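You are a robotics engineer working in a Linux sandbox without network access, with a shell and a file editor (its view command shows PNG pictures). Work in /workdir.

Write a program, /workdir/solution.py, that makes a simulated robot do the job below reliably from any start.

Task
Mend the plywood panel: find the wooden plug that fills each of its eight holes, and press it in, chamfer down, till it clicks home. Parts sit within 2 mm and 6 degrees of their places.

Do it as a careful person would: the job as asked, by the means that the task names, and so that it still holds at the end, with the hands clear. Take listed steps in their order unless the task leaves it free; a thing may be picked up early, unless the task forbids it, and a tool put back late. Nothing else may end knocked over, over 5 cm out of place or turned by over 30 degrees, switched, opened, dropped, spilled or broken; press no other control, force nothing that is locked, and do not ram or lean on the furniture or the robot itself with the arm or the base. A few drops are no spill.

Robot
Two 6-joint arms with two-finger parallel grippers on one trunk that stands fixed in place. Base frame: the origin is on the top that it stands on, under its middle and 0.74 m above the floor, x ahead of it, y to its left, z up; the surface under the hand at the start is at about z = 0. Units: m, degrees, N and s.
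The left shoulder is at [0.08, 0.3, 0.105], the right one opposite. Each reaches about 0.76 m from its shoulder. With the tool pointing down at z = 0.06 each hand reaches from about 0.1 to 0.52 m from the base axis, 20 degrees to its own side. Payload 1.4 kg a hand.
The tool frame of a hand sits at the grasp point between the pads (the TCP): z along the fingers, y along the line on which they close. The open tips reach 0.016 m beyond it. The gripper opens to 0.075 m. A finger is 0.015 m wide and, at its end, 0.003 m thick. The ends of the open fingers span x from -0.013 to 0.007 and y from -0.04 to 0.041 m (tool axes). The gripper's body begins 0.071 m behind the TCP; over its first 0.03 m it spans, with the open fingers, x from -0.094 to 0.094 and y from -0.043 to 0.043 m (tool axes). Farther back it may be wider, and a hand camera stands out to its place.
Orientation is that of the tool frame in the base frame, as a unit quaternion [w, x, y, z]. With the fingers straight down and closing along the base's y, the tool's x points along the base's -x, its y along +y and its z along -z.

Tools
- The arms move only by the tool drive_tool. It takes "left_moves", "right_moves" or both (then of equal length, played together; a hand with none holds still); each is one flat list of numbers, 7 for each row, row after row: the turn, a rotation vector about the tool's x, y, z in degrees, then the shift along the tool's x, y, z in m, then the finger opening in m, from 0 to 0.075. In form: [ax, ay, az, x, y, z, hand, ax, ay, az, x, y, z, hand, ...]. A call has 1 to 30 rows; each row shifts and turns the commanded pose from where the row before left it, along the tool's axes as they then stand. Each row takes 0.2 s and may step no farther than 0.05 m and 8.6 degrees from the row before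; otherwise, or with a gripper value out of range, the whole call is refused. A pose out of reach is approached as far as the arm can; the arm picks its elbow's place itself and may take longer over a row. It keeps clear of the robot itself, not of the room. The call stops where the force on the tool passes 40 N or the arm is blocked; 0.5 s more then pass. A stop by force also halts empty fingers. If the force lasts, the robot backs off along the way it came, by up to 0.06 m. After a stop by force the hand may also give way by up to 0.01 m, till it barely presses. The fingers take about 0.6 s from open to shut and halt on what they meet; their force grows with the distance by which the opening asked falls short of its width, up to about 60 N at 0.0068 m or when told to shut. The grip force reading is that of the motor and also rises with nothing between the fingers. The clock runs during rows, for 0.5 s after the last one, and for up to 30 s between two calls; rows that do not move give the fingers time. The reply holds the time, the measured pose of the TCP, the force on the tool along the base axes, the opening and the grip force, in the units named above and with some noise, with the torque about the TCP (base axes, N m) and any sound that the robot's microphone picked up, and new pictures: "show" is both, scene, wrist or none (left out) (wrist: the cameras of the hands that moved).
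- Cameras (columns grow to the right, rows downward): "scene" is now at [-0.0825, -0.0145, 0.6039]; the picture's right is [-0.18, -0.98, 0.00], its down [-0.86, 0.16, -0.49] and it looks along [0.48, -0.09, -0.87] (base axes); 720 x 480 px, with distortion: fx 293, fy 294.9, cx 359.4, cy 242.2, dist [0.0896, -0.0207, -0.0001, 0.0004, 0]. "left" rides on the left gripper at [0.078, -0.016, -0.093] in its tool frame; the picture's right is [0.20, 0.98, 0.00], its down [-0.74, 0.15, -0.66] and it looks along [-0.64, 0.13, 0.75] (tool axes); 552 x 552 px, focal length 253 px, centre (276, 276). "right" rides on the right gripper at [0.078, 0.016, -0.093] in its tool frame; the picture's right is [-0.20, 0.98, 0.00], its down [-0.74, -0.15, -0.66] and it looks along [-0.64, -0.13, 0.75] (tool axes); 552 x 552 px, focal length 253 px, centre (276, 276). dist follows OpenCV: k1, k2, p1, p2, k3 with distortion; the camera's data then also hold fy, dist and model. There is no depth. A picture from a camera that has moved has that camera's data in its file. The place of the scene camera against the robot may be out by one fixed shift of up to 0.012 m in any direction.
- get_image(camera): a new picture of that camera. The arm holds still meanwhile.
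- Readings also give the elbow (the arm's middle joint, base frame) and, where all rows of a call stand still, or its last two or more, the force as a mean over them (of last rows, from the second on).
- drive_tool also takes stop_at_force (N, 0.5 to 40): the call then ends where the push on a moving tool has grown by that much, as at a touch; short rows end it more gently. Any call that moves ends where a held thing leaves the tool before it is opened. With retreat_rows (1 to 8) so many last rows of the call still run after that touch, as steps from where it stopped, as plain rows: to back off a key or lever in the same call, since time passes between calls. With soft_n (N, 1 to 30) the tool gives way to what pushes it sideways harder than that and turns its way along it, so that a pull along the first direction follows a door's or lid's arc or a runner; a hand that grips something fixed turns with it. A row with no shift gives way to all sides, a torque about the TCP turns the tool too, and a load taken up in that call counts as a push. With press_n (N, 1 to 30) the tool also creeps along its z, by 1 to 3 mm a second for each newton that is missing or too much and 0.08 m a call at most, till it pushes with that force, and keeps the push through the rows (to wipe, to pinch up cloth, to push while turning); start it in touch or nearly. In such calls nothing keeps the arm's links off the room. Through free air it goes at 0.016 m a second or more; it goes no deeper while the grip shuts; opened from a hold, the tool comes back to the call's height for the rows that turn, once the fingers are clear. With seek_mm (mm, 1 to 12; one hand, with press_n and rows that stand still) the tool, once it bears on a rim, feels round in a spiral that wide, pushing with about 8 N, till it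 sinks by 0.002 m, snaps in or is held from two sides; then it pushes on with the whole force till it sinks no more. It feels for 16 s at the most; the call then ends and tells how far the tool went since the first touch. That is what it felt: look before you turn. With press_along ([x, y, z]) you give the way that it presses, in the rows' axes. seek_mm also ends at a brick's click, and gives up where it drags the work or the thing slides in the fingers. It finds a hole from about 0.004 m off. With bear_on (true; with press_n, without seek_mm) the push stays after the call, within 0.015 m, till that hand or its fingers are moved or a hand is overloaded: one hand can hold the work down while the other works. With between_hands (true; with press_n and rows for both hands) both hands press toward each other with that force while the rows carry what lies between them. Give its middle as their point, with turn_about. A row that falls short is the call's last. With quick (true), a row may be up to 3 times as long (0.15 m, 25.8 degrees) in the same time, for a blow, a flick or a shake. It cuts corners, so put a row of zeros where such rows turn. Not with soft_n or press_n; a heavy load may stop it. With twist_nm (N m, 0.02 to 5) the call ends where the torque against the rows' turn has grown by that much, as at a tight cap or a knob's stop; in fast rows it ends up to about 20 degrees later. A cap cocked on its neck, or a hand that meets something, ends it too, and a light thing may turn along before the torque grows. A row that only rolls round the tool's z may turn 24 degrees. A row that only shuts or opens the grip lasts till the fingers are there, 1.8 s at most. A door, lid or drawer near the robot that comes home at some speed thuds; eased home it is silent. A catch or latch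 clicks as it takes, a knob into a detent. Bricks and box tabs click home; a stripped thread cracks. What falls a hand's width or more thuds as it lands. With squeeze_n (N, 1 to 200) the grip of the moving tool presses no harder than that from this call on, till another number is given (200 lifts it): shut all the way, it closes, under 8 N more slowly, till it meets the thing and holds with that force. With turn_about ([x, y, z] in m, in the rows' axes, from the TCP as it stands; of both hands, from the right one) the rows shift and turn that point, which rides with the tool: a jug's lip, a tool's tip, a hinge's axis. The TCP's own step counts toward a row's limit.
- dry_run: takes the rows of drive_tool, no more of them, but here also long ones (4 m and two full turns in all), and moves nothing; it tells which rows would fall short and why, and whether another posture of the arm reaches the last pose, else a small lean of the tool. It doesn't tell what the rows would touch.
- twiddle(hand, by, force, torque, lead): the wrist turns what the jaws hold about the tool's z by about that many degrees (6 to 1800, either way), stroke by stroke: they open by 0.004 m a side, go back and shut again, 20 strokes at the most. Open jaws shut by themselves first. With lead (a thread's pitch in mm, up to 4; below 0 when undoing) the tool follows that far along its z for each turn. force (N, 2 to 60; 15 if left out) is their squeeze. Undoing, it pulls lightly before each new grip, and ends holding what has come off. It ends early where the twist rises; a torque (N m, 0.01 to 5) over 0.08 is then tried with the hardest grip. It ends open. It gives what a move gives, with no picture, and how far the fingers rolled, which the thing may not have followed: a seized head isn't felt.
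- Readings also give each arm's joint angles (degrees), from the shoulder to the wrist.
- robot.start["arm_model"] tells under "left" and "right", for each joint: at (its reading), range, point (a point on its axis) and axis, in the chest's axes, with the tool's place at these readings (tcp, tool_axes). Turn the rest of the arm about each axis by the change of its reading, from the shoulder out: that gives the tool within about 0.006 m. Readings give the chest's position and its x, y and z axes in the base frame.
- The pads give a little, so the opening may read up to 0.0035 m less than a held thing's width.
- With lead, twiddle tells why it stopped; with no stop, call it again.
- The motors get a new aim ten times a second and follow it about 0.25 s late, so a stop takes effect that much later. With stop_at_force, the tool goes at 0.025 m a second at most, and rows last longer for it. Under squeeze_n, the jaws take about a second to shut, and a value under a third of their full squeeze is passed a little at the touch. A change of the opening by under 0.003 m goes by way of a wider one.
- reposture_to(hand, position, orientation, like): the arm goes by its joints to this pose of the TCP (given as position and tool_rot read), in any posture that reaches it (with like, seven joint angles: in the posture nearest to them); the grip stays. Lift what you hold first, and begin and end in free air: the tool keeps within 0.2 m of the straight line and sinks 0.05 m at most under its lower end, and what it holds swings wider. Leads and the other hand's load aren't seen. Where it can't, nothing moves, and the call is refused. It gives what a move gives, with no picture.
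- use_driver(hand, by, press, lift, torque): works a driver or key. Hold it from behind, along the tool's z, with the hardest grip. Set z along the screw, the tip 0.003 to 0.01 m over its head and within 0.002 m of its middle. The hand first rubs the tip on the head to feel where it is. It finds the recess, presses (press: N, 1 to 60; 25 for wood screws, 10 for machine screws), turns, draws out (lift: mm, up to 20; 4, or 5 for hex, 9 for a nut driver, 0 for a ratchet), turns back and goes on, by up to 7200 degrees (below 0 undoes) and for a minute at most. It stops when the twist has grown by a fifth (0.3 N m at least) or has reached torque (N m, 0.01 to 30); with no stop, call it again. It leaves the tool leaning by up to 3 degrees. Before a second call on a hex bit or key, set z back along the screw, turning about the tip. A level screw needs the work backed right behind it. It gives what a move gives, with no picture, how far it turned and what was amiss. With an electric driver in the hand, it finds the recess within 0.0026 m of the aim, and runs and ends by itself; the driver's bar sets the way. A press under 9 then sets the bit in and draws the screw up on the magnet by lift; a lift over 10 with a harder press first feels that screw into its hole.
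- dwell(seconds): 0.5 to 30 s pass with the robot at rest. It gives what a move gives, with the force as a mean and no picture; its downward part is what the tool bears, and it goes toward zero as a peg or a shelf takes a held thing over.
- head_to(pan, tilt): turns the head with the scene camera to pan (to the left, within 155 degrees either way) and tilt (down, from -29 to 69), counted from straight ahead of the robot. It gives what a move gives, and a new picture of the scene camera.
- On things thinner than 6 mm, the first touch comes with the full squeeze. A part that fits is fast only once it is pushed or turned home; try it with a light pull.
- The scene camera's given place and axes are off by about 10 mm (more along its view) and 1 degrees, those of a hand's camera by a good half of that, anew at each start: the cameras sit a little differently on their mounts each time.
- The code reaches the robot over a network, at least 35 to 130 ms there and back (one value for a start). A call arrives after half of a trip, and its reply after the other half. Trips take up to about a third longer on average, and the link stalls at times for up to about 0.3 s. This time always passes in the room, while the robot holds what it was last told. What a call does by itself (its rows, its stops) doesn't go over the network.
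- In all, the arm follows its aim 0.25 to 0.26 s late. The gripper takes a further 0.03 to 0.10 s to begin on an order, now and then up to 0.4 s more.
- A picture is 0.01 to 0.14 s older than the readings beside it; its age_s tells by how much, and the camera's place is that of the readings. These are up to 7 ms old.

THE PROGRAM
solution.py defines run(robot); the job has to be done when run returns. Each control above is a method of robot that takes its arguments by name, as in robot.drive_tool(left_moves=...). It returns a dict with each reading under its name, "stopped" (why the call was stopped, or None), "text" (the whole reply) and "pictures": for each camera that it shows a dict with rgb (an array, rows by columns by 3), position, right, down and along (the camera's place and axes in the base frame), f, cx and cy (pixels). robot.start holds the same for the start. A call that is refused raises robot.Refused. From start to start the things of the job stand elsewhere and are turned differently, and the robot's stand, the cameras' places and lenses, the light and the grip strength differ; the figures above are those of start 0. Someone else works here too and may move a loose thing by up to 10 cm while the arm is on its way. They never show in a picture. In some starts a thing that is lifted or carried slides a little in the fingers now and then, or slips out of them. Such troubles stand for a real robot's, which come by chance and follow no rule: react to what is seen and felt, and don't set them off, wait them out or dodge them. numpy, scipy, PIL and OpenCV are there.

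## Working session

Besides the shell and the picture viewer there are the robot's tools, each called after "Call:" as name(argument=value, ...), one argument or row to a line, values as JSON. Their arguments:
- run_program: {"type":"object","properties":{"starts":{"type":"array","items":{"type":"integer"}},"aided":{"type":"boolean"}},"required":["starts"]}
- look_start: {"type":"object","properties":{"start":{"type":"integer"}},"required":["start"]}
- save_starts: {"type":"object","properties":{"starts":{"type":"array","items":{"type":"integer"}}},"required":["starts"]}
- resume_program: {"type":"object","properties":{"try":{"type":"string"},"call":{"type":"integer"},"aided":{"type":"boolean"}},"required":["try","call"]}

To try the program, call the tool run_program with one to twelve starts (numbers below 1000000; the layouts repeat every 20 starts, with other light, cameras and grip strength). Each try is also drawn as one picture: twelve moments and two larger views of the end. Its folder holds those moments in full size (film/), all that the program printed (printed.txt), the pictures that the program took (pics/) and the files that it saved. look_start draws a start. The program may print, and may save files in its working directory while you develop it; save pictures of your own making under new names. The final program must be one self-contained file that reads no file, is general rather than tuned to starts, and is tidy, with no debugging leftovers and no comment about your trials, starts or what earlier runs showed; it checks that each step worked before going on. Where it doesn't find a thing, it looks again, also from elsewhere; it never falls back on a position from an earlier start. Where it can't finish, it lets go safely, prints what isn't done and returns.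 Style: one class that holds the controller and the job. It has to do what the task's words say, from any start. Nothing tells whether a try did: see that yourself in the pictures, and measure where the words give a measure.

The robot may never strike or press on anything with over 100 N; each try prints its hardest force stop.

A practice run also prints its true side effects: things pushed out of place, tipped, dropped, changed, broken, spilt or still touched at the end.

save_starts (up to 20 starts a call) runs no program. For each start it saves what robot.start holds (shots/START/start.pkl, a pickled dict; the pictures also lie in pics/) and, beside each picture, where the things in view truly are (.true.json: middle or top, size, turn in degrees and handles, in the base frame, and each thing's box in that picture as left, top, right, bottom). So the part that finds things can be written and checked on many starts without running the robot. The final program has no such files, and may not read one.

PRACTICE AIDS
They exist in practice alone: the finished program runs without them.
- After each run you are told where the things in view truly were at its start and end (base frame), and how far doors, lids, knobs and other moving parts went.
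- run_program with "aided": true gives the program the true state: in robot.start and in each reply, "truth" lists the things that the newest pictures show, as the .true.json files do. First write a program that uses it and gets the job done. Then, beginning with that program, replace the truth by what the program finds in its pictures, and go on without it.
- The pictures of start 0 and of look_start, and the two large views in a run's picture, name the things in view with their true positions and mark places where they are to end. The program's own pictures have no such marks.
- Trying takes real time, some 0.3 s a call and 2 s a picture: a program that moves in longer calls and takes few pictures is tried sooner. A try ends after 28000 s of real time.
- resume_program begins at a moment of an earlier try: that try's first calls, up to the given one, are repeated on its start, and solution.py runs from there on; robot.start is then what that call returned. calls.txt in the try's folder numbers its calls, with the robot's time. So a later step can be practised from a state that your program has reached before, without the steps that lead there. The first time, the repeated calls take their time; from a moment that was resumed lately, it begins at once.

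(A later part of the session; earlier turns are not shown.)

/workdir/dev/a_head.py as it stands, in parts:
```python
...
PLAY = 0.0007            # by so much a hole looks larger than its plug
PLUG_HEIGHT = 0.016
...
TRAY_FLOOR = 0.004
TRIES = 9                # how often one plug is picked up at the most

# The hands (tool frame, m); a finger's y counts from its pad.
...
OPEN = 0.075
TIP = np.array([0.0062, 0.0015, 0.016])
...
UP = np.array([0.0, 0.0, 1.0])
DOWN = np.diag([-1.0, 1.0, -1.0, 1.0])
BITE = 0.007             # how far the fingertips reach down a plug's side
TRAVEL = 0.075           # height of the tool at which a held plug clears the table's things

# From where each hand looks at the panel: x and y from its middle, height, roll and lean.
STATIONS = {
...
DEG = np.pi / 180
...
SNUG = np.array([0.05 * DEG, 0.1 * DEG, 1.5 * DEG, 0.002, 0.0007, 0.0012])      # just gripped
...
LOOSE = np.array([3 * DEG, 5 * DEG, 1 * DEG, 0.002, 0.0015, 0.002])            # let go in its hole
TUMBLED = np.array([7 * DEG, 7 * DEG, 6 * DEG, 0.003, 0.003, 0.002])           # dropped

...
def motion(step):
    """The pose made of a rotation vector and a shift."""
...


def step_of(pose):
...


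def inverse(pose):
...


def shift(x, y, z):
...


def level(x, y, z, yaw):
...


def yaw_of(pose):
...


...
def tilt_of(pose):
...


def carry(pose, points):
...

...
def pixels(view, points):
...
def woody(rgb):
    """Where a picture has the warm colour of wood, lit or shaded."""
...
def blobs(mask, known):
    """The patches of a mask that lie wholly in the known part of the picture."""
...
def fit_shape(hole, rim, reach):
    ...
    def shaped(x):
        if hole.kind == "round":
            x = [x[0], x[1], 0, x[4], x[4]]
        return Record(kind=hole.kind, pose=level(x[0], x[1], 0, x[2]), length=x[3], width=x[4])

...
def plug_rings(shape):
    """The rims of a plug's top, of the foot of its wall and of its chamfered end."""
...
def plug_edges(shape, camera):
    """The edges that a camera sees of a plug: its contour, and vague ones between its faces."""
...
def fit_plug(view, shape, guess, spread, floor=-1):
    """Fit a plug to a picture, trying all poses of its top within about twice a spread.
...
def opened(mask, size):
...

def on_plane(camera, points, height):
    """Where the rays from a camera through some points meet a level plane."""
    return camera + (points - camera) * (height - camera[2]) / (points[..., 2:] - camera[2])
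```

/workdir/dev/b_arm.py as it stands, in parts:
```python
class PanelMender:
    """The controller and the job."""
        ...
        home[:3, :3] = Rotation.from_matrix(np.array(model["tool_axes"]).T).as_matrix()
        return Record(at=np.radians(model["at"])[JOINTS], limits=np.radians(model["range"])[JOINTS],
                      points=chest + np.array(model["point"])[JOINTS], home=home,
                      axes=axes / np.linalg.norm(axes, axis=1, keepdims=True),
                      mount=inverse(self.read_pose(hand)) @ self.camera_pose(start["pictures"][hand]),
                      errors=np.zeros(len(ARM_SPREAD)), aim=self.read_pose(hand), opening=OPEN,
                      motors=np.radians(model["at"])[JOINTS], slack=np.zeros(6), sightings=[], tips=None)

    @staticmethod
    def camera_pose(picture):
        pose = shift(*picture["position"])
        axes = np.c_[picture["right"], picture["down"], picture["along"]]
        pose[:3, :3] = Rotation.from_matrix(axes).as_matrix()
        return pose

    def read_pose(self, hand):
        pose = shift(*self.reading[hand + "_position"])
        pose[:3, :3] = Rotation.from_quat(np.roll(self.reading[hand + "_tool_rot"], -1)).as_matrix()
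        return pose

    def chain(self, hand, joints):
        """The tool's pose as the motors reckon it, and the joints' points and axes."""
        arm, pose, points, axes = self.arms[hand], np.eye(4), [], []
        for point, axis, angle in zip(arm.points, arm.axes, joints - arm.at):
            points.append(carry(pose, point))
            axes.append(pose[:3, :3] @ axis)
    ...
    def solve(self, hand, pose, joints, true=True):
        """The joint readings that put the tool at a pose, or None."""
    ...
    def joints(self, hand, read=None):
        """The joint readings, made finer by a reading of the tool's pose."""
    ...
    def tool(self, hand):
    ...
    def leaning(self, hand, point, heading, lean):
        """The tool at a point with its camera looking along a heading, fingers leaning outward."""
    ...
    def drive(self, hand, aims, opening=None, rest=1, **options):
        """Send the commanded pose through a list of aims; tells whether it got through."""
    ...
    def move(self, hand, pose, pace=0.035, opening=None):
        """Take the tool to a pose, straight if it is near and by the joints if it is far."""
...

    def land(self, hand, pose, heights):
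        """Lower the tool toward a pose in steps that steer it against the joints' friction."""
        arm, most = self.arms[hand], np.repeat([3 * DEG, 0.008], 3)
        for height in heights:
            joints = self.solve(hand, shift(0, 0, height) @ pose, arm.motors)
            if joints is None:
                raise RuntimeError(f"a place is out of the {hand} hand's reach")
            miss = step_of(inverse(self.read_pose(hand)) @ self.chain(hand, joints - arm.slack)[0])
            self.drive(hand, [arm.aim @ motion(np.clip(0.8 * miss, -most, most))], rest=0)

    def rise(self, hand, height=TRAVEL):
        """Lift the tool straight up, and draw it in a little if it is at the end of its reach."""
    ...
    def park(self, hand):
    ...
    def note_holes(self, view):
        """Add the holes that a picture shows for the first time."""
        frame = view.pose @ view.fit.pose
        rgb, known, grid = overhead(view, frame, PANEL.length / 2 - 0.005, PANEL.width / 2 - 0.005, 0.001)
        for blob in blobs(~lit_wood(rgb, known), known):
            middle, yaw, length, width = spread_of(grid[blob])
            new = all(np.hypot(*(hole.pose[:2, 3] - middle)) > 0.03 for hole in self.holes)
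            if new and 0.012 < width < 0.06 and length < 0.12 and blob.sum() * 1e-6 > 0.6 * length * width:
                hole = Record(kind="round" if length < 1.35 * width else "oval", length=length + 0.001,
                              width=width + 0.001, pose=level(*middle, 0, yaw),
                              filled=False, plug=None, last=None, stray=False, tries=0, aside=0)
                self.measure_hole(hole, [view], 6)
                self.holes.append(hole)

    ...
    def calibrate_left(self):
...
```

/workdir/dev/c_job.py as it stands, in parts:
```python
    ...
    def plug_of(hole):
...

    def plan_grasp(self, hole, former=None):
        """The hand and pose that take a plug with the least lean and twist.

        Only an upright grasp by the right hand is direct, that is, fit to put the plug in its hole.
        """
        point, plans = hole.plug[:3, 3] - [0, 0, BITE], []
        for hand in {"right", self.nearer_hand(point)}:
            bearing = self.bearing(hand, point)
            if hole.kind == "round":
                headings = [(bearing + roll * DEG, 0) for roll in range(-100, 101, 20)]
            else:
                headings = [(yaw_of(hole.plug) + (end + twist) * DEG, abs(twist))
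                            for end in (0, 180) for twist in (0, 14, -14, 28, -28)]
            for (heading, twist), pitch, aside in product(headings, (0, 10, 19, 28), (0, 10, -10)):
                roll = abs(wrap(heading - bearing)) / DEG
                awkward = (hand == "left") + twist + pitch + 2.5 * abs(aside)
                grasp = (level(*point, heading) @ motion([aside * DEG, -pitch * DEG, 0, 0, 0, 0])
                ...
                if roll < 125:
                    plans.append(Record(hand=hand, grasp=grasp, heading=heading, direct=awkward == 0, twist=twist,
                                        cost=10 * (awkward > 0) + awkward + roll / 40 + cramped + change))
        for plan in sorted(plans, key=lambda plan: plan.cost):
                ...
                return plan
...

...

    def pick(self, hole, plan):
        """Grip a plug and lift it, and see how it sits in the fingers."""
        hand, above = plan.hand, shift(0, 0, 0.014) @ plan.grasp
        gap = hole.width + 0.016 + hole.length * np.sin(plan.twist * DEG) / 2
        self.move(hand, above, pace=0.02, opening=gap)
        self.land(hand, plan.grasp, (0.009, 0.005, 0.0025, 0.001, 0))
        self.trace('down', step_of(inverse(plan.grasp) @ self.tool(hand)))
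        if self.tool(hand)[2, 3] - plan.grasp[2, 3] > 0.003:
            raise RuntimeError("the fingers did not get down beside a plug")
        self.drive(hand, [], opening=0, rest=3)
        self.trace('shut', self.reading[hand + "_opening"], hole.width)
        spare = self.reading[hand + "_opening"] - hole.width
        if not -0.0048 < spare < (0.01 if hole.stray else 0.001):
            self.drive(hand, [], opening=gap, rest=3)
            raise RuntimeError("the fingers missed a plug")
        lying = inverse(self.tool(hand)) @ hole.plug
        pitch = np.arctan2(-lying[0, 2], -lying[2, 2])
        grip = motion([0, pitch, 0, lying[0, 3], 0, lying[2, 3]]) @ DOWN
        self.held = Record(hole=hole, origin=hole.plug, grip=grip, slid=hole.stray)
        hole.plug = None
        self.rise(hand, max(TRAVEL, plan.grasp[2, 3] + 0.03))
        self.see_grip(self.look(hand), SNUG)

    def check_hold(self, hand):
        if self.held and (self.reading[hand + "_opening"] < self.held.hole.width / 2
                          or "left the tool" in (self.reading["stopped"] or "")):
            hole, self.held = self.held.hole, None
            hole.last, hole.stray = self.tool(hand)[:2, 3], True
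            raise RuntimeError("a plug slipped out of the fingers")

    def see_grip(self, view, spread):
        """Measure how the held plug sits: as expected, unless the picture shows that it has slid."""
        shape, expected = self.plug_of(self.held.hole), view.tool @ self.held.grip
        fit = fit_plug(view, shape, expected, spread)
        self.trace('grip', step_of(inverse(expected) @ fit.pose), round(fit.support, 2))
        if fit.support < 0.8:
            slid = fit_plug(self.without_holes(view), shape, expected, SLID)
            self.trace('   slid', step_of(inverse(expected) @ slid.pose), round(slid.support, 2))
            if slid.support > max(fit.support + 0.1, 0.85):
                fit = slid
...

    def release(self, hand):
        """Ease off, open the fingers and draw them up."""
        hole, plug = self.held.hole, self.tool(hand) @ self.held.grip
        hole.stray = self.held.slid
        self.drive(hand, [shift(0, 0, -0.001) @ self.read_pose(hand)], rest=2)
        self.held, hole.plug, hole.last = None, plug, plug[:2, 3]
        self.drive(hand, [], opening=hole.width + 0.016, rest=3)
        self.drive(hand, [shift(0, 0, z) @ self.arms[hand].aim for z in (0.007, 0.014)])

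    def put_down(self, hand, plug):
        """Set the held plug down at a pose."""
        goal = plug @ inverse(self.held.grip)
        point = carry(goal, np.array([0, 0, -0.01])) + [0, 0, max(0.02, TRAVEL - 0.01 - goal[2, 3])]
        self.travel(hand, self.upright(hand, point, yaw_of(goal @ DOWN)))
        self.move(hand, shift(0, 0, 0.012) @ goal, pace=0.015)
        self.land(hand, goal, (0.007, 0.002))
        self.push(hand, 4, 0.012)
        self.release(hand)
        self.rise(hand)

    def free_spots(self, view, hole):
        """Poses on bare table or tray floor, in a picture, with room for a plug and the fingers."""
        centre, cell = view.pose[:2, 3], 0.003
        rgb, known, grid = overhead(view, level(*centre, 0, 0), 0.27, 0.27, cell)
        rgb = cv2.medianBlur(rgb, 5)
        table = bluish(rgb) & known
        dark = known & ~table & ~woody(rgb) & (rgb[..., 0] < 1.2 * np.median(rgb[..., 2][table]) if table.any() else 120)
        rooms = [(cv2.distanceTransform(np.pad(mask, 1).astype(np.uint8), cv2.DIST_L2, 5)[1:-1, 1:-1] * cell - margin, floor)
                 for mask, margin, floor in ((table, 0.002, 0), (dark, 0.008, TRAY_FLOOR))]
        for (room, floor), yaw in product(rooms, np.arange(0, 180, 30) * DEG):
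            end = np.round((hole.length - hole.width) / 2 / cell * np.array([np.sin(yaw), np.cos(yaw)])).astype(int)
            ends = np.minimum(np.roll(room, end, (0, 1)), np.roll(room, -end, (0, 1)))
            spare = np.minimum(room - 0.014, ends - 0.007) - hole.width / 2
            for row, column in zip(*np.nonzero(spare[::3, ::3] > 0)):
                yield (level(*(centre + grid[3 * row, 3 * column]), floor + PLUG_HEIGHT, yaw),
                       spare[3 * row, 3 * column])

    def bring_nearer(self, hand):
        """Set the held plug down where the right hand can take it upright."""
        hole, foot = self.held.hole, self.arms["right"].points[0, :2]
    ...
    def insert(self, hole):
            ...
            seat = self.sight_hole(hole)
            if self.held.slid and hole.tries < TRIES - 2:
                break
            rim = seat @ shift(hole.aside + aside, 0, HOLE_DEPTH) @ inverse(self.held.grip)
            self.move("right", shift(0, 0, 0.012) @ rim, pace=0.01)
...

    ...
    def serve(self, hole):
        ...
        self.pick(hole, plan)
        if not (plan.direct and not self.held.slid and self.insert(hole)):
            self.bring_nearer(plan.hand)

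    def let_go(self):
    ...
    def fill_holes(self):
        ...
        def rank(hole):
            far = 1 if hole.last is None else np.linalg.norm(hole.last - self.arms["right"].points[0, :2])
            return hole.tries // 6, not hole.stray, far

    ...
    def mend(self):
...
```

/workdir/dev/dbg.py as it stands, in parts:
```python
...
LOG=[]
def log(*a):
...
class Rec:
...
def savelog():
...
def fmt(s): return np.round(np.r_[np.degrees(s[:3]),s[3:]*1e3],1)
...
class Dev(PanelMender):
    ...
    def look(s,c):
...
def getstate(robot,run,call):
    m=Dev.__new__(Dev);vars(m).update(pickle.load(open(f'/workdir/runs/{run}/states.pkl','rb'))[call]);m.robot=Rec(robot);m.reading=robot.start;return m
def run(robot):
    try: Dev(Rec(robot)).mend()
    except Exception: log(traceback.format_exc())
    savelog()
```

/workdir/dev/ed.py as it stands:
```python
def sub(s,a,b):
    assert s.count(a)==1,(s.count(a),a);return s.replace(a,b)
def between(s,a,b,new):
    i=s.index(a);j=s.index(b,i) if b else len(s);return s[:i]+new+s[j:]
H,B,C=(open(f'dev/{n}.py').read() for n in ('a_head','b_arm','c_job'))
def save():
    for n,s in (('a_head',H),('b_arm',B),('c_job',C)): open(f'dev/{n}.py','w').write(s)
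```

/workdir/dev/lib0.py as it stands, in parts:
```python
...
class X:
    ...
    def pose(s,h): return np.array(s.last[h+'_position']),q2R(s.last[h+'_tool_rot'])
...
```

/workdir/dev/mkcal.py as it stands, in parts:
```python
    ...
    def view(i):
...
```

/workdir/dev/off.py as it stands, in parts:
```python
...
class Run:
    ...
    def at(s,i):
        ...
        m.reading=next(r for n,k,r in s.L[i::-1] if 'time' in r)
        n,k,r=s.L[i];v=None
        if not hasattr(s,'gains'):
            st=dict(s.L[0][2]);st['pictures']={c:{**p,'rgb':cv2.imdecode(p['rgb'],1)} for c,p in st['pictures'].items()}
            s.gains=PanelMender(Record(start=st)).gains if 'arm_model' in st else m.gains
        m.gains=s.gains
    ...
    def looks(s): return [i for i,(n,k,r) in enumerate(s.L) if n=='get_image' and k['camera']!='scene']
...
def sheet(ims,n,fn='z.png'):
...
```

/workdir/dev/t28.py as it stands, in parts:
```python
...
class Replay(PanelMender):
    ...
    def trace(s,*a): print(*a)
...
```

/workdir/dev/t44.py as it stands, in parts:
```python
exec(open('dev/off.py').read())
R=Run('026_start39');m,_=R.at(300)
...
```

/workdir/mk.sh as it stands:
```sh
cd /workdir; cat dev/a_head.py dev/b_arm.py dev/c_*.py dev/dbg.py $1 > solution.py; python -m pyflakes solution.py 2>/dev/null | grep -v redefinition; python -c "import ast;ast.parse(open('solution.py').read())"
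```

```bash
cd /workdir; python - <<'E'
s=open('dev/off.py').read()
s=s.replace("        n,k,r=s.L[i];v=None\n","        n,k,r=s.L[i];v=None\n        for h,a in m.arms.items():\n            if not hasattr(a,'slack'): a.slack=np.zeros(6);a.motors=m.joints(h)\n")
open('dev/off.py','w').write(s)
E
python dev/t44.py | sed 's/array//g' | tr -s ' '
```

```text
[[-148. -88. 2. -88. 2. -118.]
 [ 173. 118. 175. 88. 178. 118.]] [ 0.41 25.93 73.6 81.88 89.71 0.34]
(0.3, 0, 0.2) 0 [ 0. -0. 1.] (None, ([ 29., 10., 151., -72., 31., 179.])) (None, ([ 22., 10., 150., -71., 21., 182.]))
(0.3, 0, 0.2) 90 [1. 0. 0.] (([ 34., -10., 154., -56., 36., -91.]), ([ 34., -10., 154., -56., 36., -91.])) (([ 26., -11., 154., -54., 25., -88.]), ([ 26., -11., 154., -54., 25., -88.]))
(0.3, 0, 0.2) -90 [-1. -0. 0.] (([ 25., 8., 138., -57., 27., 89.]), ([ 25., 8., 138., -57., 27., 89.])) (([ 19., 8., 137., -56., 18., 92.]), ([ 19., 8., 137., -56., 18., 92.]))
(0.33, 0.05, 0.16) 0 [ 0. -0. 1.] (None, ([ 34., 27., 140., -78., 37., 179.])) (None, ([ 10., 24., 148., -83., 9., 182.]))
(0.33, 0.05, 0.16) 90 [1. 0. 0.] (([ 39., 11., 147., -69., 41., -91.]), ([ 39., 11., 147., -69., 41., -91.])) (([ 12., 3., 156., -70., 11., -88.]), ([ 12., 3., 156., -70., 11., -88.]))
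(0.33, 0.05, 0.16) -90 [-1. -0. 0.] (([ 30., 23., 129., -64., 33., 89.]), ([ 30., 23., 129., -64., 33., 89.])) (([ 9., 19., 136., -66., 8., 92.]), ([ 9., 19., 136., -66., 8., 92.]))
(0.36, 0.0, 0.15) 0 [ 0. -0. 1.] (None, ([ 24., 30., 139., -81., 26., 179.])) (None, ([ 18., 31., 138., -80., 17., 182.]))
(0.36, 0.0, 0.15) 90 [1. 0. 0.] (([ 27., 14., 148., -73., 30., -91.]), ([ 27., 14., 148., -73., 30., -91.])) (([ 21., 14., 147., -72., 20., -88.]), ([ 21., 14., 147., -72., 20., -88.]))
(0.36, 0.0, 0.15) -90 [-1. -0. 0.] (([ 21., 26., 128., -66., 24., 89.]), ([ 21., 26., 128., -66., 24., 89.])) (([ 16., 27., 126., -65., 15., 92.]), ([ 16., 27., 126., -65., 15., 92.]))
(0.28, 0.0, 0.12) 0 [ 0. -0. 1.] (None, ([ 31., 33., 156., -101., 34., 179.])) (None, ([ 24., 35., 155., -102., 23., 182.]))
(0.28, 0.0, 0.12) 90 [1. 0. 0.] (None, ([ 37., 13., 165., -89., 39., -91.])) (None, ([ 29., 14., 165., -90., 28., -88.]))
(0.28, 0.0, 0.12) -90 [-1. -0. 0.] (([ 27., 23., 147., -81., 29., 89.]), ([ 27., 23., 147., -81., 29., 89.])) (([ 20., 24., 146., -81., 19., 92.]), ([ 20., 24., 146., -81., 19., 92.]))
```

```bash
cd /workdir
python - <<'E'
s=open('dev/dbg.py').read()
s=s.replace("m.reading=robot.start;return m","m.reading=robot.start\n    for h,a in m.arms.items():\n        if not hasattr(a,'slack'): a.slack=np.zeros(6);a.motors=m.joints(h)\n    return m")
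open('dev/dbg.py','w').write(s)
E
cat > dev/e11.py <<'E'
def run(robot):
    try:
        m=getstate(robot,'026_start39',155);hole=m.held.hole
        def truth():
            return [(t['centre'],t['tilt']) for t in LOG[-1][2]['truth'] if 'small boat' in t['name']]
        m.rise('right',0.15)
        for roll in (90,-90):
            giving=shift(.33,-.015,.18)@motion([-np.pi/2,0,0,0,0,0])@level(0,0,0,-np.pi/2+roll*DEG)
            m.move('right',giving);v=m.look('right');m.see_grip(v,SNUG)
            plug=m.tool('right')@m.held.grip
            log('plug est',carry(plug,np.array([0,0,-.008])),truth(),fmt(step_of(inverse(giving)@m.tool('right'))))
            taking=plug@shift(0,0,-PLUG_HEIGHT+.006-TIP[2])@level(0,0,0,np.pi)
            for off in (0.09,0.05,0.035):
                m.move('left',taking@shift(0,0,-off),opening=OPEN);v=m.look('left')
                log('left',fmt(step_of(inverse(taking)@m.tool('left'))))
            m.move('left',taking@shift(0,0,-.12))
    except Exception: log(traceback.format_exc())
    savelog()
E
sh mk.sh dev/e11.py; sed -n 154,158p runs/026_start39/calls.txt | cut -c1-100
```

```text
154 279.0 s drive_tool
155 279.1 s get_image
156 280.6 s drive_tool
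157 281.4 s drive_tool
158 282.3 s drive_tool
```

Call:
resume_program(
  try="026_start39",
  call=154,
  aided=true,
)

```text
start 39: the program ran to its end; ended at 317 s after 9 calls; force stops 1, the hardest at 40 N; side effects: plug boat s is still touched; picture: runs/027_start39/film.png
truly, at the start (base frame, m): plywood panel middle [0.361, -0.283, 0.012], turned -83.0 degrees; medium round plug middle [0.304, -0.621, 0.012], turned -104.0 degrees; small boat plug middle [0.228, 0.076, 0.012], turned -121.0 degrees; tiny round plug middle [0.252, 0.163, 0.012], turned -107.0 degrees; large oval plug middle [0.175, 0.166, 0.012], turned -99.0 degrees; small oval plug middle [0.286, -0.716, 0.012], turned -139.0 degrees; large round plug middle [0.319, 0.134, 0.012], turned -107.0 degrees; large boat plug middle [0.221, -0.657, 0.012], turned -92.0 degrees; small round plug middle [0.152, 0.073, 0.012], turned -107.0 degrees; plug tray middle [0.235, 0.106, 0.006], turned -107.0 degrees; sound board middle [0.666, 0.054, 0.036], turned -90.0 degrees; sound board middle [0.67, 0.051, 0.012], turned -89.0 degrees; plug tray middle [0.291, -0.674, 0.006], turned -104.0 degrees
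truly, at the end (base frame, m): plywood panel middle [0.34, -0.464, 0.012], turned -110.0 degrees; medium round plug middle [0.255, -0.713, 0.012], turned -110.0 degrees; small boat plug middle [0.336, -0.015, 0.153], turned -3.0 degrees; tiny round plug middle [0.247, 0.166, 0.012], turned -108.0 degrees; large oval plug middle [0.169, 0.169, 0.012], turned -99.0 degrees; small oval plug middle [0.228, -0.806, 0.012], turned -144.0 degrees; large round plug middle [0.313, 0.137, 0.012], turned -107.0 degrees; large boat plug middle [0.38, -0.538, 0.026], turned -110.0 degrees; small round plug middle [0.13, 0.08, 0.012], turned -114.0 degrees; plug tray middle [0.228, 0.109, 0.006], turned -107.0 degrees; sound board middle [0.666, 0.054, 0.036], turned -90.0 degrees; sound board middle [0.67, 0.051, 0.012], turned -89.0 degrees
```

```bash
cd /workdir; cat runs/027_start39/dbg.txt | cut -c1-220; ls runs/027_start39/pics | tail; python - <<'E'
import cv2
im=cv2.imread('runs/027_start39/film.png');print(im.shape);cv2.imwrite('z.png',cv2.resize(im,None,fx=.6,fy=.6,interpolation=cv2.INTER_AREA))
E
```

```text
         truth [([0.336, -0.016, 0.153], 92, -3.0)] [ 0.3304 -0.005   0.1536]
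3 308s grip [ 0.  -0.  -0.3  1.4 -0.1  4.3] 1.0
plug est [ 0.3292 -0.0025  0.1526] [([0.336, -0.016, 0.153], 92)] [ 1.4 -1.3  0.1  1.3 28.5 -0.9]
         truth [([0.336, -0.016, 0.153], 92, -3.0)] [0.3245 0.1    0.1559]
left [  0.2   0.    0.1  -1.6  -0.3 -91.3]
         truth [([0.336, -0.015, 0.153], 92, -3.0)] [0.322  0.0602 0.154 ]
left [  0.4  -0.4   0.2  -4.7  -1.  -51.7]
         truth [([0.336, -0.015, 0.153], 91, -3.0)] [0.3221 0.0455 0.1532]
left [  0.6  -0.4   0.2  -5.2  -1.5 -37. ]
Traceback (most recent call last):
  File "solution.py", line 1428, in run
    m.move('left',taking@shift(0,0,-.12))
    ~~~~~~^^^^^^^^^^^^^^^^^^^^^^^^^^^^^^^
  File "solution.py", line 628, in move
    raise RuntimeError(f"a place is out of the {hand} hand's reach")
RuntimeError: a place is out of the left hand's reach

184_right.json
184_right.png
187_left.json
187_left.png
189_left.json
189_left.png
191_left.json
191_left.png
(1000, 1280, 3)
```

View /workdir/z.png

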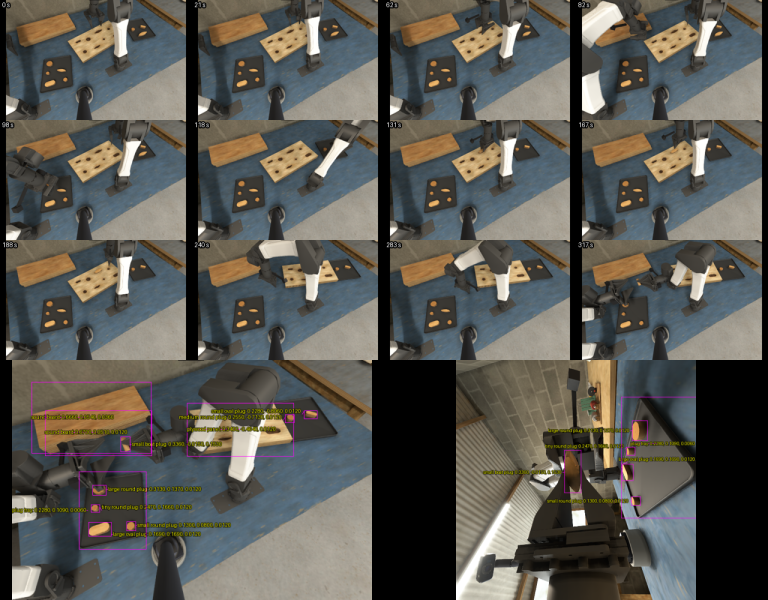

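```bash
cd /workdir; diff <(head -154 runs/027_start39/calls.txt | cut -d' ' -f1-3) <(head -154 runs/026_start39/calls.txt| cut -d' ' -f1-3) | grep -E "^[<>] (2|40|60|67|68|69|70|80|100|110|120|154) " | tr '\n' ';'; cat > dev/t45.py <<'E'
exec(open('dev/off.py').read())
R=Run('027');R0=Run('026_start39');R0.at(1);R.gains=R0.gains;ims=[]
m,v=R.at(R.looks()[1]);m.reading=R.L[2][2]
for c in R.looks()[1:]:
    m,v=R.at(c);plug=m.tool('right')@m.held.grip;sh=m.plug_of(m.held.hole)
    im=v.rgb.copy()*1.3;pts,_=plug_edges(sh,(inverse(plug)@v.pose)[:3,3])
    im=cv2.resize(im[120:380,170:400],None,fx=2,fy=2,interpolation=cv2.INTER_CUBIC)
    for u in pixels(v,carry(plug,pts)): cv2.circle(im,tuple(np.round((u-[170,120])*2).astype(int).tolist()),1,(0,255,0),-1)
    ims.append(im)
sheet(ims,3)
E
python dev/t45.py
```

```text
< 40 97.8 s;< 60 126.9 s;< 67 149.5 s;< 68 150.8 s;< 69 152.2 s;< 70 153.4 s;< 80 165.3 s;< 100 193.5 s;< 110 229.0 s;< 120 241.2 s;< 154 301.9 s;> 40 98.4 s;> 60 127.7 s;> 67 150.2 s;> 68 151.5 s;> 69 152.9 s;> 70 154.2 s;> 80 166.2 s;> 100 194.4 s;> 110 208.9 s;> 120 221.7 s;> 154 279.0 s;Traceback (most recent call last):
  File "/workdir/dev/t45.py", line 2, in <module>
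    R=Run('027');R0=Run('026_start39');R0.at(1);R.gains=R0.gains;ims=[]
                                       ~~~~~^^^
  File "<string>", line 12, in at
ValueError: max() iterable argument is empty
```

View /workdir/z.png

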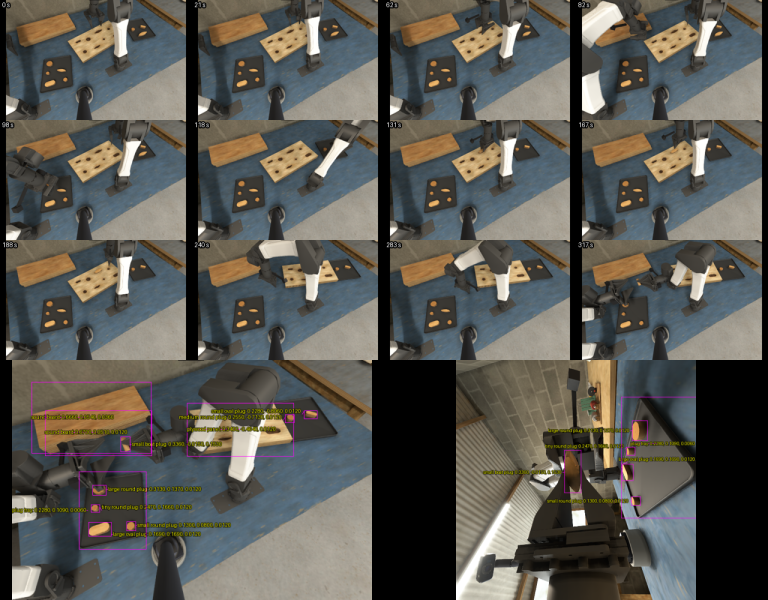

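```bash
cd /workdir; sed -i 's/R0.at(1)/R0.at(30)/' dev/t45.py; python dev/t45.py
```

```text
(no output)
```

View /workdir/z.png

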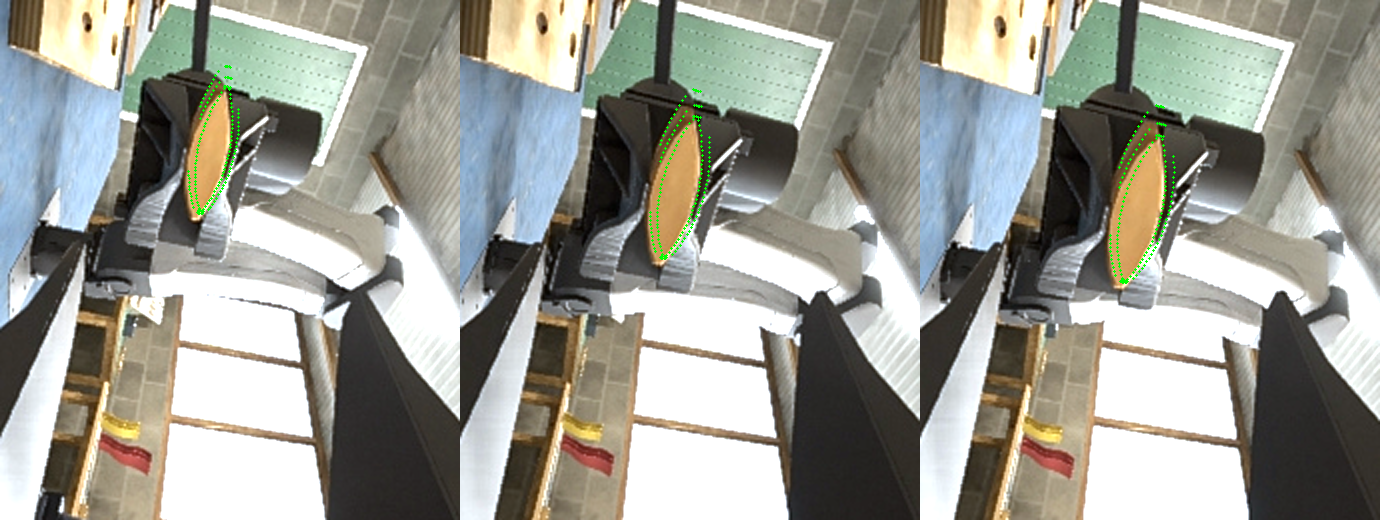

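```bash
cd /workdir; python - <<'E'
exec(open('dev/ed.py').read())
H=sub(H,"TRIES = 9                # how often one plug is picked up at the most\n","TRIES = 16               # how often one plug is picked up at the most\n")
H=sub(H,"# From where each hand looks","""# The right hand as it offers a plug to the left: fingers to the left, camera away from the trunk.
OFFER = np.array([[1, 0, 0, 0.33], [0, 0, 1, -0.015], [0, -1, 0, 0.17], [0, 0, 0, 1]])

# From where each hand looks""")
H=sub(H,"TUMBLED = ","OFFERED = np.array([2 * DEG, 2 * DEG, 2 * DEG, 0.002, 0.002, 0.003])           # in the other hand\nTUMBLED = ")
H=sub(H,"def on_plane(",'''def match_offered(view, shape, guess):
    """Fit a plug that the other hand holds out, starting from the nearest patch of wood."""
    expected = pixels(view, carry(guess, np.concatenate(plug_rings(shape)))).mean(0)
    middles = [np.argwhere(blob).mean(0)[::-1] for blob in blobs(opened(woody(view.rgb), 7), view.clear > 0)]
    guesses, depth = [guess], (inverse(view.pose) @ guess)[2, 3]
    for middle in middles:
        aside = (middle - expected) / view.focal * depth
        if np.linalg.norm(aside) < 0.025:
            guesses.append(shift(*view.pose[:3, :2] @ aside) @ guess)
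    return max((fit_plug(view, shape, pose, OFFERED) for pose in guesses), key=lambda fit: fit.support)


def on_plane(''')
B=sub(B,"filled=False, plug=None, last=None, stray=False, tries=0, aside=0)","filled=False, plug=None, last=None, stray=False, fallen=False,\n                              tries=0, failures=0, aside=0)")
B=sub(B,"    def land(self, hand, pose, heights):","    def land(self, hand, pose, heights, up=UP):")
B=sub(B,"self.solve(hand, shift(0, 0, height) @ pose, arm.motors)","self.solve(hand, shift(*height * up) @ pose, arm.motors)")
C=sub(C,'''    def plan_grasp(self, hole, former=None):''','''    @staticmethod
    def stance(hole):
        """A level frame on top of a plug, along whose y the fingers close, and what they will span."""
        up = hole.plug[:3, 2]
        middle, toward = hole.plug[:3, 3] - up * PLUG_HEIGHT / 2, np.arctan2(up[1], up[0])
        if tilt_of(hole.plug) > 55 * DEG:
            return level(*middle + (hole.width / 2 - 0.002) * UP, toward + np.pi / 2), PLUG_HEIGHT + PLAY
        return level(*middle + PLUG_HEIGHT / 2 * UP, toward if hole.kind == "round" else yaw_of(hole.plug)), hole.width

    def plan_grasp(self, hole, former=None):''')
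C=sub(C,"        point, plans = hole.plug[:3, 3] - [0, 0, BITE], []\n","        top, span = self.stance(hole)\n        point, plans = top[:3, 3] - BITE * UP, []\n")
C=sub(C,'''            if hole.kind == "round":
                headings = [(bearing''','''            if hole.kind == "round" and tilt_of(hole.plug) < 15 * DEG:
                headings = [(bearing''')
C=sub(C,"headings = [(yaw_of(hole.plug) + (end","headings = [(yaw_of(top) + (end")
C=sub(C,"direct=awkward == 0, twist=twist,","direct=awkward == 0, twist=twist,\n                                        top=top, span=span,")
C=between(C,"    def pick(self","    def check_hold(",'''    def pick(self, hole, plan):
        """Grip a plug and lift it, and see how it sits in the fingers."""
        hand, on_side = plan.hand, plan.span != hole.width
        gap = plan.span + (0.024 if hole.stray else 0.016) + hole.length * np.sin(plan.twist * DEG) / 2
        self.move(hand, shift(0, 0, 0.014) @ plan.grasp, pace=0.02, opening=gap)
        self.land(hand, plan.grasp, (0.009, 0.005, 0.0025, 0.001, 0))
        self.trace('down', step_of(inverse(plan.grasp) @ self.tool(hand)))
        if self.tool(hand)[2, 3] - plan.grasp[2, 3] > 0.003:
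            raise RuntimeError("the fingers did not get down beside a plug")
        self.grip(hand, plan.span, 0.01 if hole.stray else 0.001)
        tool = self.tool(hand)
        if on_side:
            grip = self.toppling(hole, np.sign(hole.plug[:3, 2] @ tool[:3, 1]))
        else:
            lying = inverse(tool) @ hole.plug
            pitch = np.clip(np.arctan2(-lying[0, 2], -lying[2, 2]), -30 * DEG, 30 * DEG)
            grip = motion([0, pitch, 0, lying[0, 3], 0, lying[2, 3]]) @ DOWN
        self.held = Record(hole=hole, span=plan.span, origin=plan.top, grip=grip, slid=hole.stray)
        hole.plug, hole.fallen = None, hole.fallen or on_side
        self.rise(hand, max(TRAVEL, plan.grasp[2, 3] + 0.03) + on_side * (hole.width - PLUG_HEIGHT))
        if not on_side:
            self.see_grip(self.look(hand), SNUG)

    def grip(self, hand, span, spare):
        """Shut the fingers, and open them again unless they meet a thing of about some width."""
        gap = self.arms[hand].opening
        self.drive(hand, [], opening=0, rest=3)
        self.trace('shut', self.reading[hand + "_opening"], span)
        if not -0.0048 < self.reading[hand + "_opening"] - span < spare:
            self.drive(hand, [], opening=gap, rest=3)
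            raise RuntimeError("the fingers missed a plug")

    @staticmethod
    def toppling(hole, side):
        """Where, in the tool's frame, a plug held on its side falls flat when it is set down leaning."""
        foot = shift(0, -side * PLUG_HEIGHT / 2, TIP[2] - BITE - 0.002 + hole.width)
        return foot @ motion([side * 50 * DEG, 0, 0, 0, 0, 0]) @ shift(0, -side * hole.width / 2, -PLUG_HEIGHT) @ DOWN

''')
C=sub(C,'< self.held.hole.width / 2\n','< self.held.span / 2\n')
C=sub(C,"hole.last, hole.stray = self.tool(hand)[:2, 3], True","hole.last, hole.stray, hole.fallen = self.tool(hand)[:2, 3], True, True")
C=between(C,"    def release(self","    def put_down(",'''    def release(self, hand):
        """Ease off, open the fingers and draw them back."""
        held, plug = self.held, self.tool(hand) @ self.held.grip
        self.drive(hand, [shift(0, 0, -0.001) @ self.read_pose(hand)], rest=2)
        self.held, held.hole.plug, held.hole.last, held.hole.stray = None, plug, plug[:2, 3], held.slid
        self.withdraw(hand, held.span + 0.016, (0.007, 0.014))

    def withdraw(self, hand, opening, steps):
        self.drive(hand, [], opening=opening, rest=3)
        self.drive(hand, [self.arms[hand].aim @ shift(0, 0, -step) for step in steps])

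    def turn_over(self):
        """Pass the held plug from the right hand to the left, which takes it by its other end."""
        held, over = self.held, motion([np.pi, 0, 0, 0, 0, -PLUG_HEIGHT])
        held.hole.failures = 0
        if not self.arms["left"].sightings:
            self.calibrate_left()
        self.rise("right", 0.15)
        self.move("right", OFFER)
        plug, grip = self.tool("right") @ held.grip @ over, shift(0, 0, TIP[2] - 0.006) @ DOWN
        try:
            for back in (0.08, 0.05, 0.035):
                self.move("left", plug @ inverse(grip) @ shift(0, 0, -back), opening=OPEN)
                fit = match_offered(self.look("left"), self.plug_of(held.hole), plug)
                self.trace('offered', step_of(inverse(plug) @ fit.pose), round(fit.support, 2))
                plug[:3, 3] = fit.pose[:3, 3] if fit.support > 0.6 else plug[:3, 3]
            if fit.support <= 0.6:
                raise RuntimeError("the left hand does not see the plug that it is to take")
            self.land("left", plug @ inverse(grip), (0.026, 0.018, 0.011, 0.006, 0.003, 0.001, 0, 0), plug[:3, 2])
            self.trace('take', step_of(grip @ inverse(plug) @ self.tool("left")))
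            self.grip("left", held.span, 0.002)
            held.grip, held.origin, held.slid, self.working = grip, level(0.3, 0, 0, 0), True, "left"
        finally:
            empty = "left" if self.working == "right" else "right"
            self.withdraw(empty, OPEN, (0.01, 0.025, 0.04, 0.055))
            self.park(empty)
        self.see_grip(self.look("left"), SNUG)

''')
C=sub(C,'''            if self.held.slid and hole.tries < TRIES - 2:
                break
''','''            if self.held.slid and hole.tries < TRIES // 2:
                break
            hole.failures += 1
''')
C=sub(C,'''        if not (plan.direct and not self.held.slid and self.insert(hole)):
            self.bring_nearer(plan.hand)
''','''        if plan.direct and not hole.stray and not self.upside_down(hole) and self.insert(hole):
            return
        if plan.hand == "right" and plan.span == hole.width and self.upside_down(hole):
            self.turn_over()
        self.bring_nearer(self.working)

    @staticmethod
    def upside_down(hole):
        """A chamfer is too small to see, but a plug that keeps failing to click is the wrong way up."""
        return hole.failures >= (3 if hole.fallen else 6)
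''')
C=sub(C,"return hole.tries // 6, not hole.stray, far","return hole.tries // (TRIES // 2), not hole.stray, far")
save()
E
cat > dev/e12.py <<'E'
class Exp(Dev):
    def insert(s,hole):
        if not getattr(hole,'once',False):
            hole.once=True;s.n+=1;mode=s.modes[s.n%len(s.modes)];log('SABOTAGE',mode)
            if mode=='flip':
                s.turn_over();hole.fallen=True;hole.failures=s.prefail;s.bring_nearer('left');return True
            if mode=='side':
                h=s.held;h.slid=True;ang=72*DEG
                foot=shift(0,-hole.width/2,TIP[2]-BITE+PLUG_HEIGHT)
                h.grip=foot@motion([ang,0,0,0,0,0])@shift(0,0,-PLUG_HEIGHT-0.016)@DOWN
                hole.fallen=True;s.bring_nearer('right');return True
        return super().insert(hole)
    def serve(s,hole):
        super().serve(hole)
        s.look('scene');log('   now',[(t['centre'],t['tilt']) for t in LOG[-1][2]['truth'] if hole.kind in t['name'] and abs(t['size'][0]+0.0005-hole.length)<0.0015])
        if len(LOG)>s.limit: raise KeyboardInterrupt
def run(robot):
    try:
        m=Exp(Rec(robot));m.n=-1;m.modes=['flip','side'];m.prefail=0;m.limit=700;m.mend()
    except BaseException: log(traceback.format_exc())
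    savelog()
E
sh mk.sh dev/e12.py; cat > dev/t46.py <<'E'
exec(open('dev/off.py').read())
for side in (1,-1):
    g=PanelMender.toppling(Record(width=.03),side);T=inverse(g);print(T.round(3), side*T[2,1])
E
python dev/t46.py
```

```text
[[-1.     0.     0.     0.   ]
 [ 0.     0.643  0.766 -0.008]
 [ 0.     0.766 -0.643  0.014]
 [ 0.     0.     0.     1.   ]] 0.766044443118978
[[-1.     0.     0.     0.   ]
 [ 0.     0.643 -0.766  0.008]
 [ 0.    -0.766 -0.643  0.014]
 [ 0.     0.     0.     1.   ]] 0.766044443118978
```

```bash
cd /workdir; sed -i 's/shift(0,0,-PLUG_HEIGHT-0.016)/shift(0,0,-PLUG_HEIGHT+0.018)/' dev/e12.py; sh mk.sh dev/e12.py
```

```text
(no output)
```

Call:
run_program(
  starts=[39,37],
  aided=true,
)

```text
start 39: the program ran to its end; ended at 1345 s after 764 calls; force stops 0; side effects: none; picture: runs/028_start39/film.png
truly, at the start (base frame, m): plywood panel middle [0.361, -0.283, 0.012], turned -83.0 degrees; medium round plug middle [0.304, -0.621, 0.012], turned -104.0 degrees; small boat plug middle [0.228, 0.076, 0.012], turned -121.0 degrees; tiny round plug middle [0.252, 0.163, 0.012], turned -107.0 degrees; large oval plug middle [0.175, 0.166, 0.012], turned -99.0 degrees; small oval plug middle [0.286, -0.716, 0.012], turned -139.0 degrees; large round plug middle [0.319, 0.134, 0.012], turned -107.0 degrees; large boat plug middle [0.221, -0.657, 0.012], turned -92.0 degrees; small round plug middle [0.152, 0.073, 0.012], turned -107.0 degrees; plug tray middle [0.235, 0.106, 0.006], turned -107.0 degrees; sound board middle [0.666, 0.054, 0.036], turned -90.0 degrees; sound board middle [0.67, 0.051, 0.012], turned -89.0 degrees; plug tray middle [0.291, -0.674, 0.006], turned -104.0 degrees
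truly, at the end (base frame, m): plywood panel middle [0.361, -0.283, 0.012], turned -83.0 degrees; medium round plug middle [0.29, -0.133, 0.025], turned 39.0 degrees; small boat plug middle [0.284, -0.241, 0.025], turned -83.0 degrees; tiny round plug middle [0.252, 0.162, 0.012], turned -107.0 degrees; large oval plug middle [0.163, 0.092, 0.012], turned 30.0 degrees; small oval plug middle [0.234, 0.055, 0.012], turned 179.0 degrees; large round plug middle [0.319, 0.134, 0.012], turned -107.0 degrees; large boat plug middle [0.43, -0.331, 0.025], turned -83.0 degrees; small round plug middle [0.412, -0.427, 0.025], turned 102.0 degrees; plug tray middle [0.235, 0.105, 0.006], turned -107.0 degrees; plug tray middle [0.291, -0.674, 0.006], turned -104.0 degrees
Trouble: the fingers missed a plug
Trouble: the fingers missed a plug
Trouble: a place is out of the left hand's reach
Trouble: the fingers missed a plug
Trouble: the fingers missed a plug

start 37: the program ran to its end; ended at 1071 s after 711 calls; force stops 1, the hardest at 40 N; side effects: none; picture: runs/028_start37/film.png
truly, at the start (base frame, m): plywood panel middle [0.281, -0.292, 0.012], turned -90.0 degrees; medium round plug middle [0.272, -0.628, 0.012], turned -61.0 degrees; small boat plug middle [0.299, 0.087, 0.012], turned -81.0 degrees; tiny round plug middle [0.262, 0.169, 0.012], turned -67.0 degrees; large oval plug middle [0.201, 0.121, 0.012], turned -59.0 degrees; small oval plug middle [0.323, -0.711, 0.012], turned -96.0 degrees; large round plug middle [0.331, 0.19, 0.012], turned -67.0 degrees; large boat plug middle [0.236, -0.711, 0.012], turned -49.0 degrees; small round plug middle [0.243, 0.035, 0.012], turned -67.0 degrees; plug tray middle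 [0.285, 0.113, 0.006], turned -67.0 degrees; sound board middle [0.666, 0.054, 0.036], turned -90.0 degrees; sound board middle [0.67, 0.051, 0.012], turned -89.0 degrees; plug tray middle [0.299, -0.676, 0.006], turned -61.0 degrees
truly, at the end (base frame, m): plywood panel middle [0.28, -0.292, 0.012], turned -90.0 degrees; medium round plug middle [0.229, -0.134, 0.025], turned -59.0 degrees; small boat plug middle [0.21, -0.24, 0.025], turned 89.0 degrees; tiny round plug middle [0.242, -0.333, 0.025], turned -136.0 degrees; large oval plug middle [0.216, -0.45, 0.025], turned 90.0 degrees; small oval plug middle [0.323, -0.711, 0.012], turned -96.0 degrees; large round plug middle [0.32, -0.226, 0.025], turned -140.0 degrees; large boat plug middle [0.258, -0.737, 0.012], turned -60.0 degrees; small round plug middle [0.313, -0.441, 0.025], turned 134.0 degrees; plug tray middle [0.285, 0.107, 0.006], turned -66.0 degrees; sealed glue tub middle [0.66, 0.7, 0.062], turned -105.0 degrees
Trouble: the fingers missed a plug
Trouble: the fingers missed a plug
Trouble: the fingers missed a plug
Trouble: a place is out of the right hand's reach
Trouble: a place is out of the right hand's reach
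Trouble: a place is out of the right hand's reach
```

```bash
cd /workdir; cat > dev/dig.sh <<'E'
grep -hE "=====|SABOT|   now|seek|lies| top |TROUBLE|offered|take |stray|shut|passes|blocked|left the" $1/dbg.txt | sed -E 's/^([0-9]+) [0-9]+s +/\1 /; s/ hole of ([0-9]+) by [0-9]+ mm/\1/; s/(seek|top) (\[[^]]*\]) \[[^]]*\]/\1 \2/; s/ +/ /g; s/array//g' | awk '/=====/{printf "\n%s",$0;next} {sub(/^[0-9]+ /,""); printf " |%s", $0}' | sed 's/=====//' | cut -c1-${2:-420}
E
sh dev/dig.sh runs/028_start39
```

```text
45  boat83 1 |shut 0.0268 0.0283 |SABOTAGE flip |offered [ 1.3 2.4 0.5 4.9 3.8 -10.7] 0.86 |offered [-5.8 0.7 0.2 1.9 0.6 -1.4] 0.89 |offered [-6.8 -0.4 -0.3 0.4 -1.2 -0.5] 0.88 |take [ 0.1 0.3 -0.1 0.5 -0.4 -0.1] |shut 0.035 0.0283 |TROUBLE the fingers missed a plug
89  boat83 2 |shut 0.0271 0.0283 |seek [ 0.3 0.5 0.5 -0.8 1.4 0.2] False |lies [ 1.1 3. -1. 0. -0.3 0.4] 0.96 |top [-0.4 0.4 -0.3 2.2 -0.3 7.3] True | now [([0.429, -0.331, 0.025], 0)]
126  round26 1 |shut 0.0235 0.0255 |SABOTAGE side | now [([0.154, 0.08, 0.012], 0)]
149  round26 2 |stray [[1.48, 1, ([0.147, 0.086, 0.018])], [1.12, 65, ([0.239, 0.072, 0.02 ])]] |shut 0.0238 0.0255 |seek [ 0.2 -1. -0.7 0.5 0.8 0.3] False |lies [ 1.5 0.6 -0. 0.6 -0. 0.6] 0.97 |top [ 0. -0.1 0. 1.3 -0.4 7.5] True | now [([0.412, -0.427, 0.025], 0)]
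186  round30 1 |shut 0.0289 0.0305 |SABOTAGE flip |offered [-0.6 5.4 0.1 4.4 3.7 -7.7] 0.91 |offered [-1.3 5.9 -0. 0.1 -0.1 0. ] 0.89 |offered [ 0.3 6.3 0. -0.4 -0.5 0.6] 0.87 |take [ 0. 0.3 0. 0.6 -0.4 0.4] |shut 0.0361 0.0305 |TROUBLE the fingers missed a plug
229  round30 2 |shut 0.0283 0.0305 |seek [-0.4 0.1 -0.4 0.3 0.5 -0.5] False |lies [-0.2 -0.1 -0. -0.3 0.1 -1.4] 0.97 |top [-0. 0.3 0.1 0.8 0.3 6.9] True | now [([0.289, -0.133, 0.025], 0)]
266  boat59 1 |stray [[1.36, 83, ([0.237, 0.071, 0.02 ])]] |stray [[1.39, 87, ([0.24 , 0.073, 0.013])]] |shut 0.0148 0.0167 | now [([0.231, 0.064, 0.012], 0)]
290  boat59 2 |stray [[1.49, 1, ([0.224, 0.071, 0.016])]] |shut 0.0169 0.0185 |SABOTAGE side | now [([0.236, 0.071, 0.013], 90)]
313  boat59 3 |stray [[1.46, 90, ([0.227, 0.086, 0.01 ])]] |stray [[1.39, 93, ([0.225, 0.084, 0.014])], [1.06, 48, ([ 0.357, -0.06 , 0.017])]] |shut 0.0149 0.0167 | now [([0.232, 0.064, 0.012], 0)]
337  boat59 4 |stray [[1.33, 2, ([0.225, 0.071, 0.016])], [1.12, 62, ([ 0.269, -0.079, 0.014])]] |shut 0.0166 0.0185 |seek [-0.4 0.2 -0.4 0.4 -0.9 0.5] False |lies [-0.3 2.7 -0.2 -0. 0.1 0.4] 1.0 |top [-0. 0.3 0.3 1.1 2.1 6.7] True | now [([0.284, -0.241, 0.025], 0)]
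374  oval46 1 |shut 0.0189 0.0206 |SABOTAGE flip |offered [ 1.4 5.1 0.6 4.3 3.4 -5.8] 0.92 |offered [ 0.5 4.2 0.9 0.1 0.1 -0.2] 0.95 |offered [ 2.1 4.3 0.8 -0.4 -0.3 0.6] 0.88 |take [-0.2 0.3 0.4 0.2 2.3 -0.2] |shut 0.0189 0.0206 | now [([0.303, 0.027, 0.012], 180)]
418  oval46 2 |stray [[1.4, 4, ([0.24 , 0.08 , 0.013])]] |stray [[1.12, 68, ([0.241, 0.088, 0.004])]] |shut 0.0189 0.0167 | now [([0.207, 0.081, 0.012], 180)]
443  oval46 3 |stray [[1.27, 16, ([0.196, 0.086, 0.017])]] |shut 0.0193 0.0206 |seek [-0.4 0.8 -1. -0.7 -0. 2.5] False |lies [-0.8 5.2 -0.3 0.3 1.4 -1.2] 0.84 | now [([0.407, -0.126, 0.025], 180)]
472  oval46 4 |stray [[1.44, 4, ([ 0.402, -0.116, 0.031])]] |shut 0.019 0.0206 | now [([0.288, 0.038, 0.012], 180)]
495  oval46 5 |stray [[1.42, 7, ([0.282, 0.045, 0.018])]] |shut 0.019 0.0206 |seek [-3.9 -0.4 -0.3 1.8 0.1 4.7] False |seek [-3.6 0. -1. 2.6 -0.1 5.2] False |seek [-0.9 0.1 -0.9 -1.6 0.1 2.4] False |lies [-0.2 4.7 -0.4 0.4 1.3 -1.3] 0.88 |top [ 0.2 0.1 -0.3 1. 0.6 7.6] False |top [ 1.8 -0.3 -0.2 0.9 -0.1 9.9] False | now [([0.408, -0.126, 0.025], 180)]
557  oval46 6 |stray [[1.41, 5, ([ 0.402, -0.116, 0.032])]] |shut 0.0188 0.0206 |TROUBLE a place is out of the left hand's reach
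584  oval46 7 |stray [[1.45, 6, ([0.29 , 0.037, 0.019])]] |shut 0.019 0.0206 |seek [-3.8 -0.4 -1.1 0.3 -0.2 5.5] False |seek [-3.6 -0.3 -0.5 2.4 0.2 6. ] False |seek [-3.6 -0.2 -0.8 1.6 0.5 5.8] False |offered [-0. 2. -0.4 5.7 3.1 -5.1] 1.0 |offered [-0.2 1.5 -0.6 0.5 -0.2 -1.1] 1.0 |offered [-0.5 1.4 -0.2 0. -0.1 0.4] 0.99 |take [-0.2 -0.1 0. -0.8 2. -0.1] |shut 0.0268 0.0206 |TROUBLE the fingers missed a plug
662  oval46 8 |shut 0.0189 0.0206 |seek [-4. -0.3 -0.1 0.3 -0.7 4.8] False |seek [-4.2 -0.5 -0.6 1.8 -1.6 5.3] False |seek [-3.6 0.3 -1.5 0.6 -0.3 5.5] False |offered [ 0.1 2.1 0.2 5. 3.6 -4.8] 1.0 |offered [-0.2 1.4 0.1 0.4 -0.1 -0.2] 0.99 |offered [-0.3 1.4 0.1 -0.3 -0.1 -0.1] 1.0 |take [-0. 0.2 -0. 1. 0.4 -0.1] |shut 0.0265 0.0206 |TROUBLE the fingers missed a plug
740  oval62 1 |shut 0.0291 0.0305 | now [([0.163, 0.092, 0.012], 0)]
```

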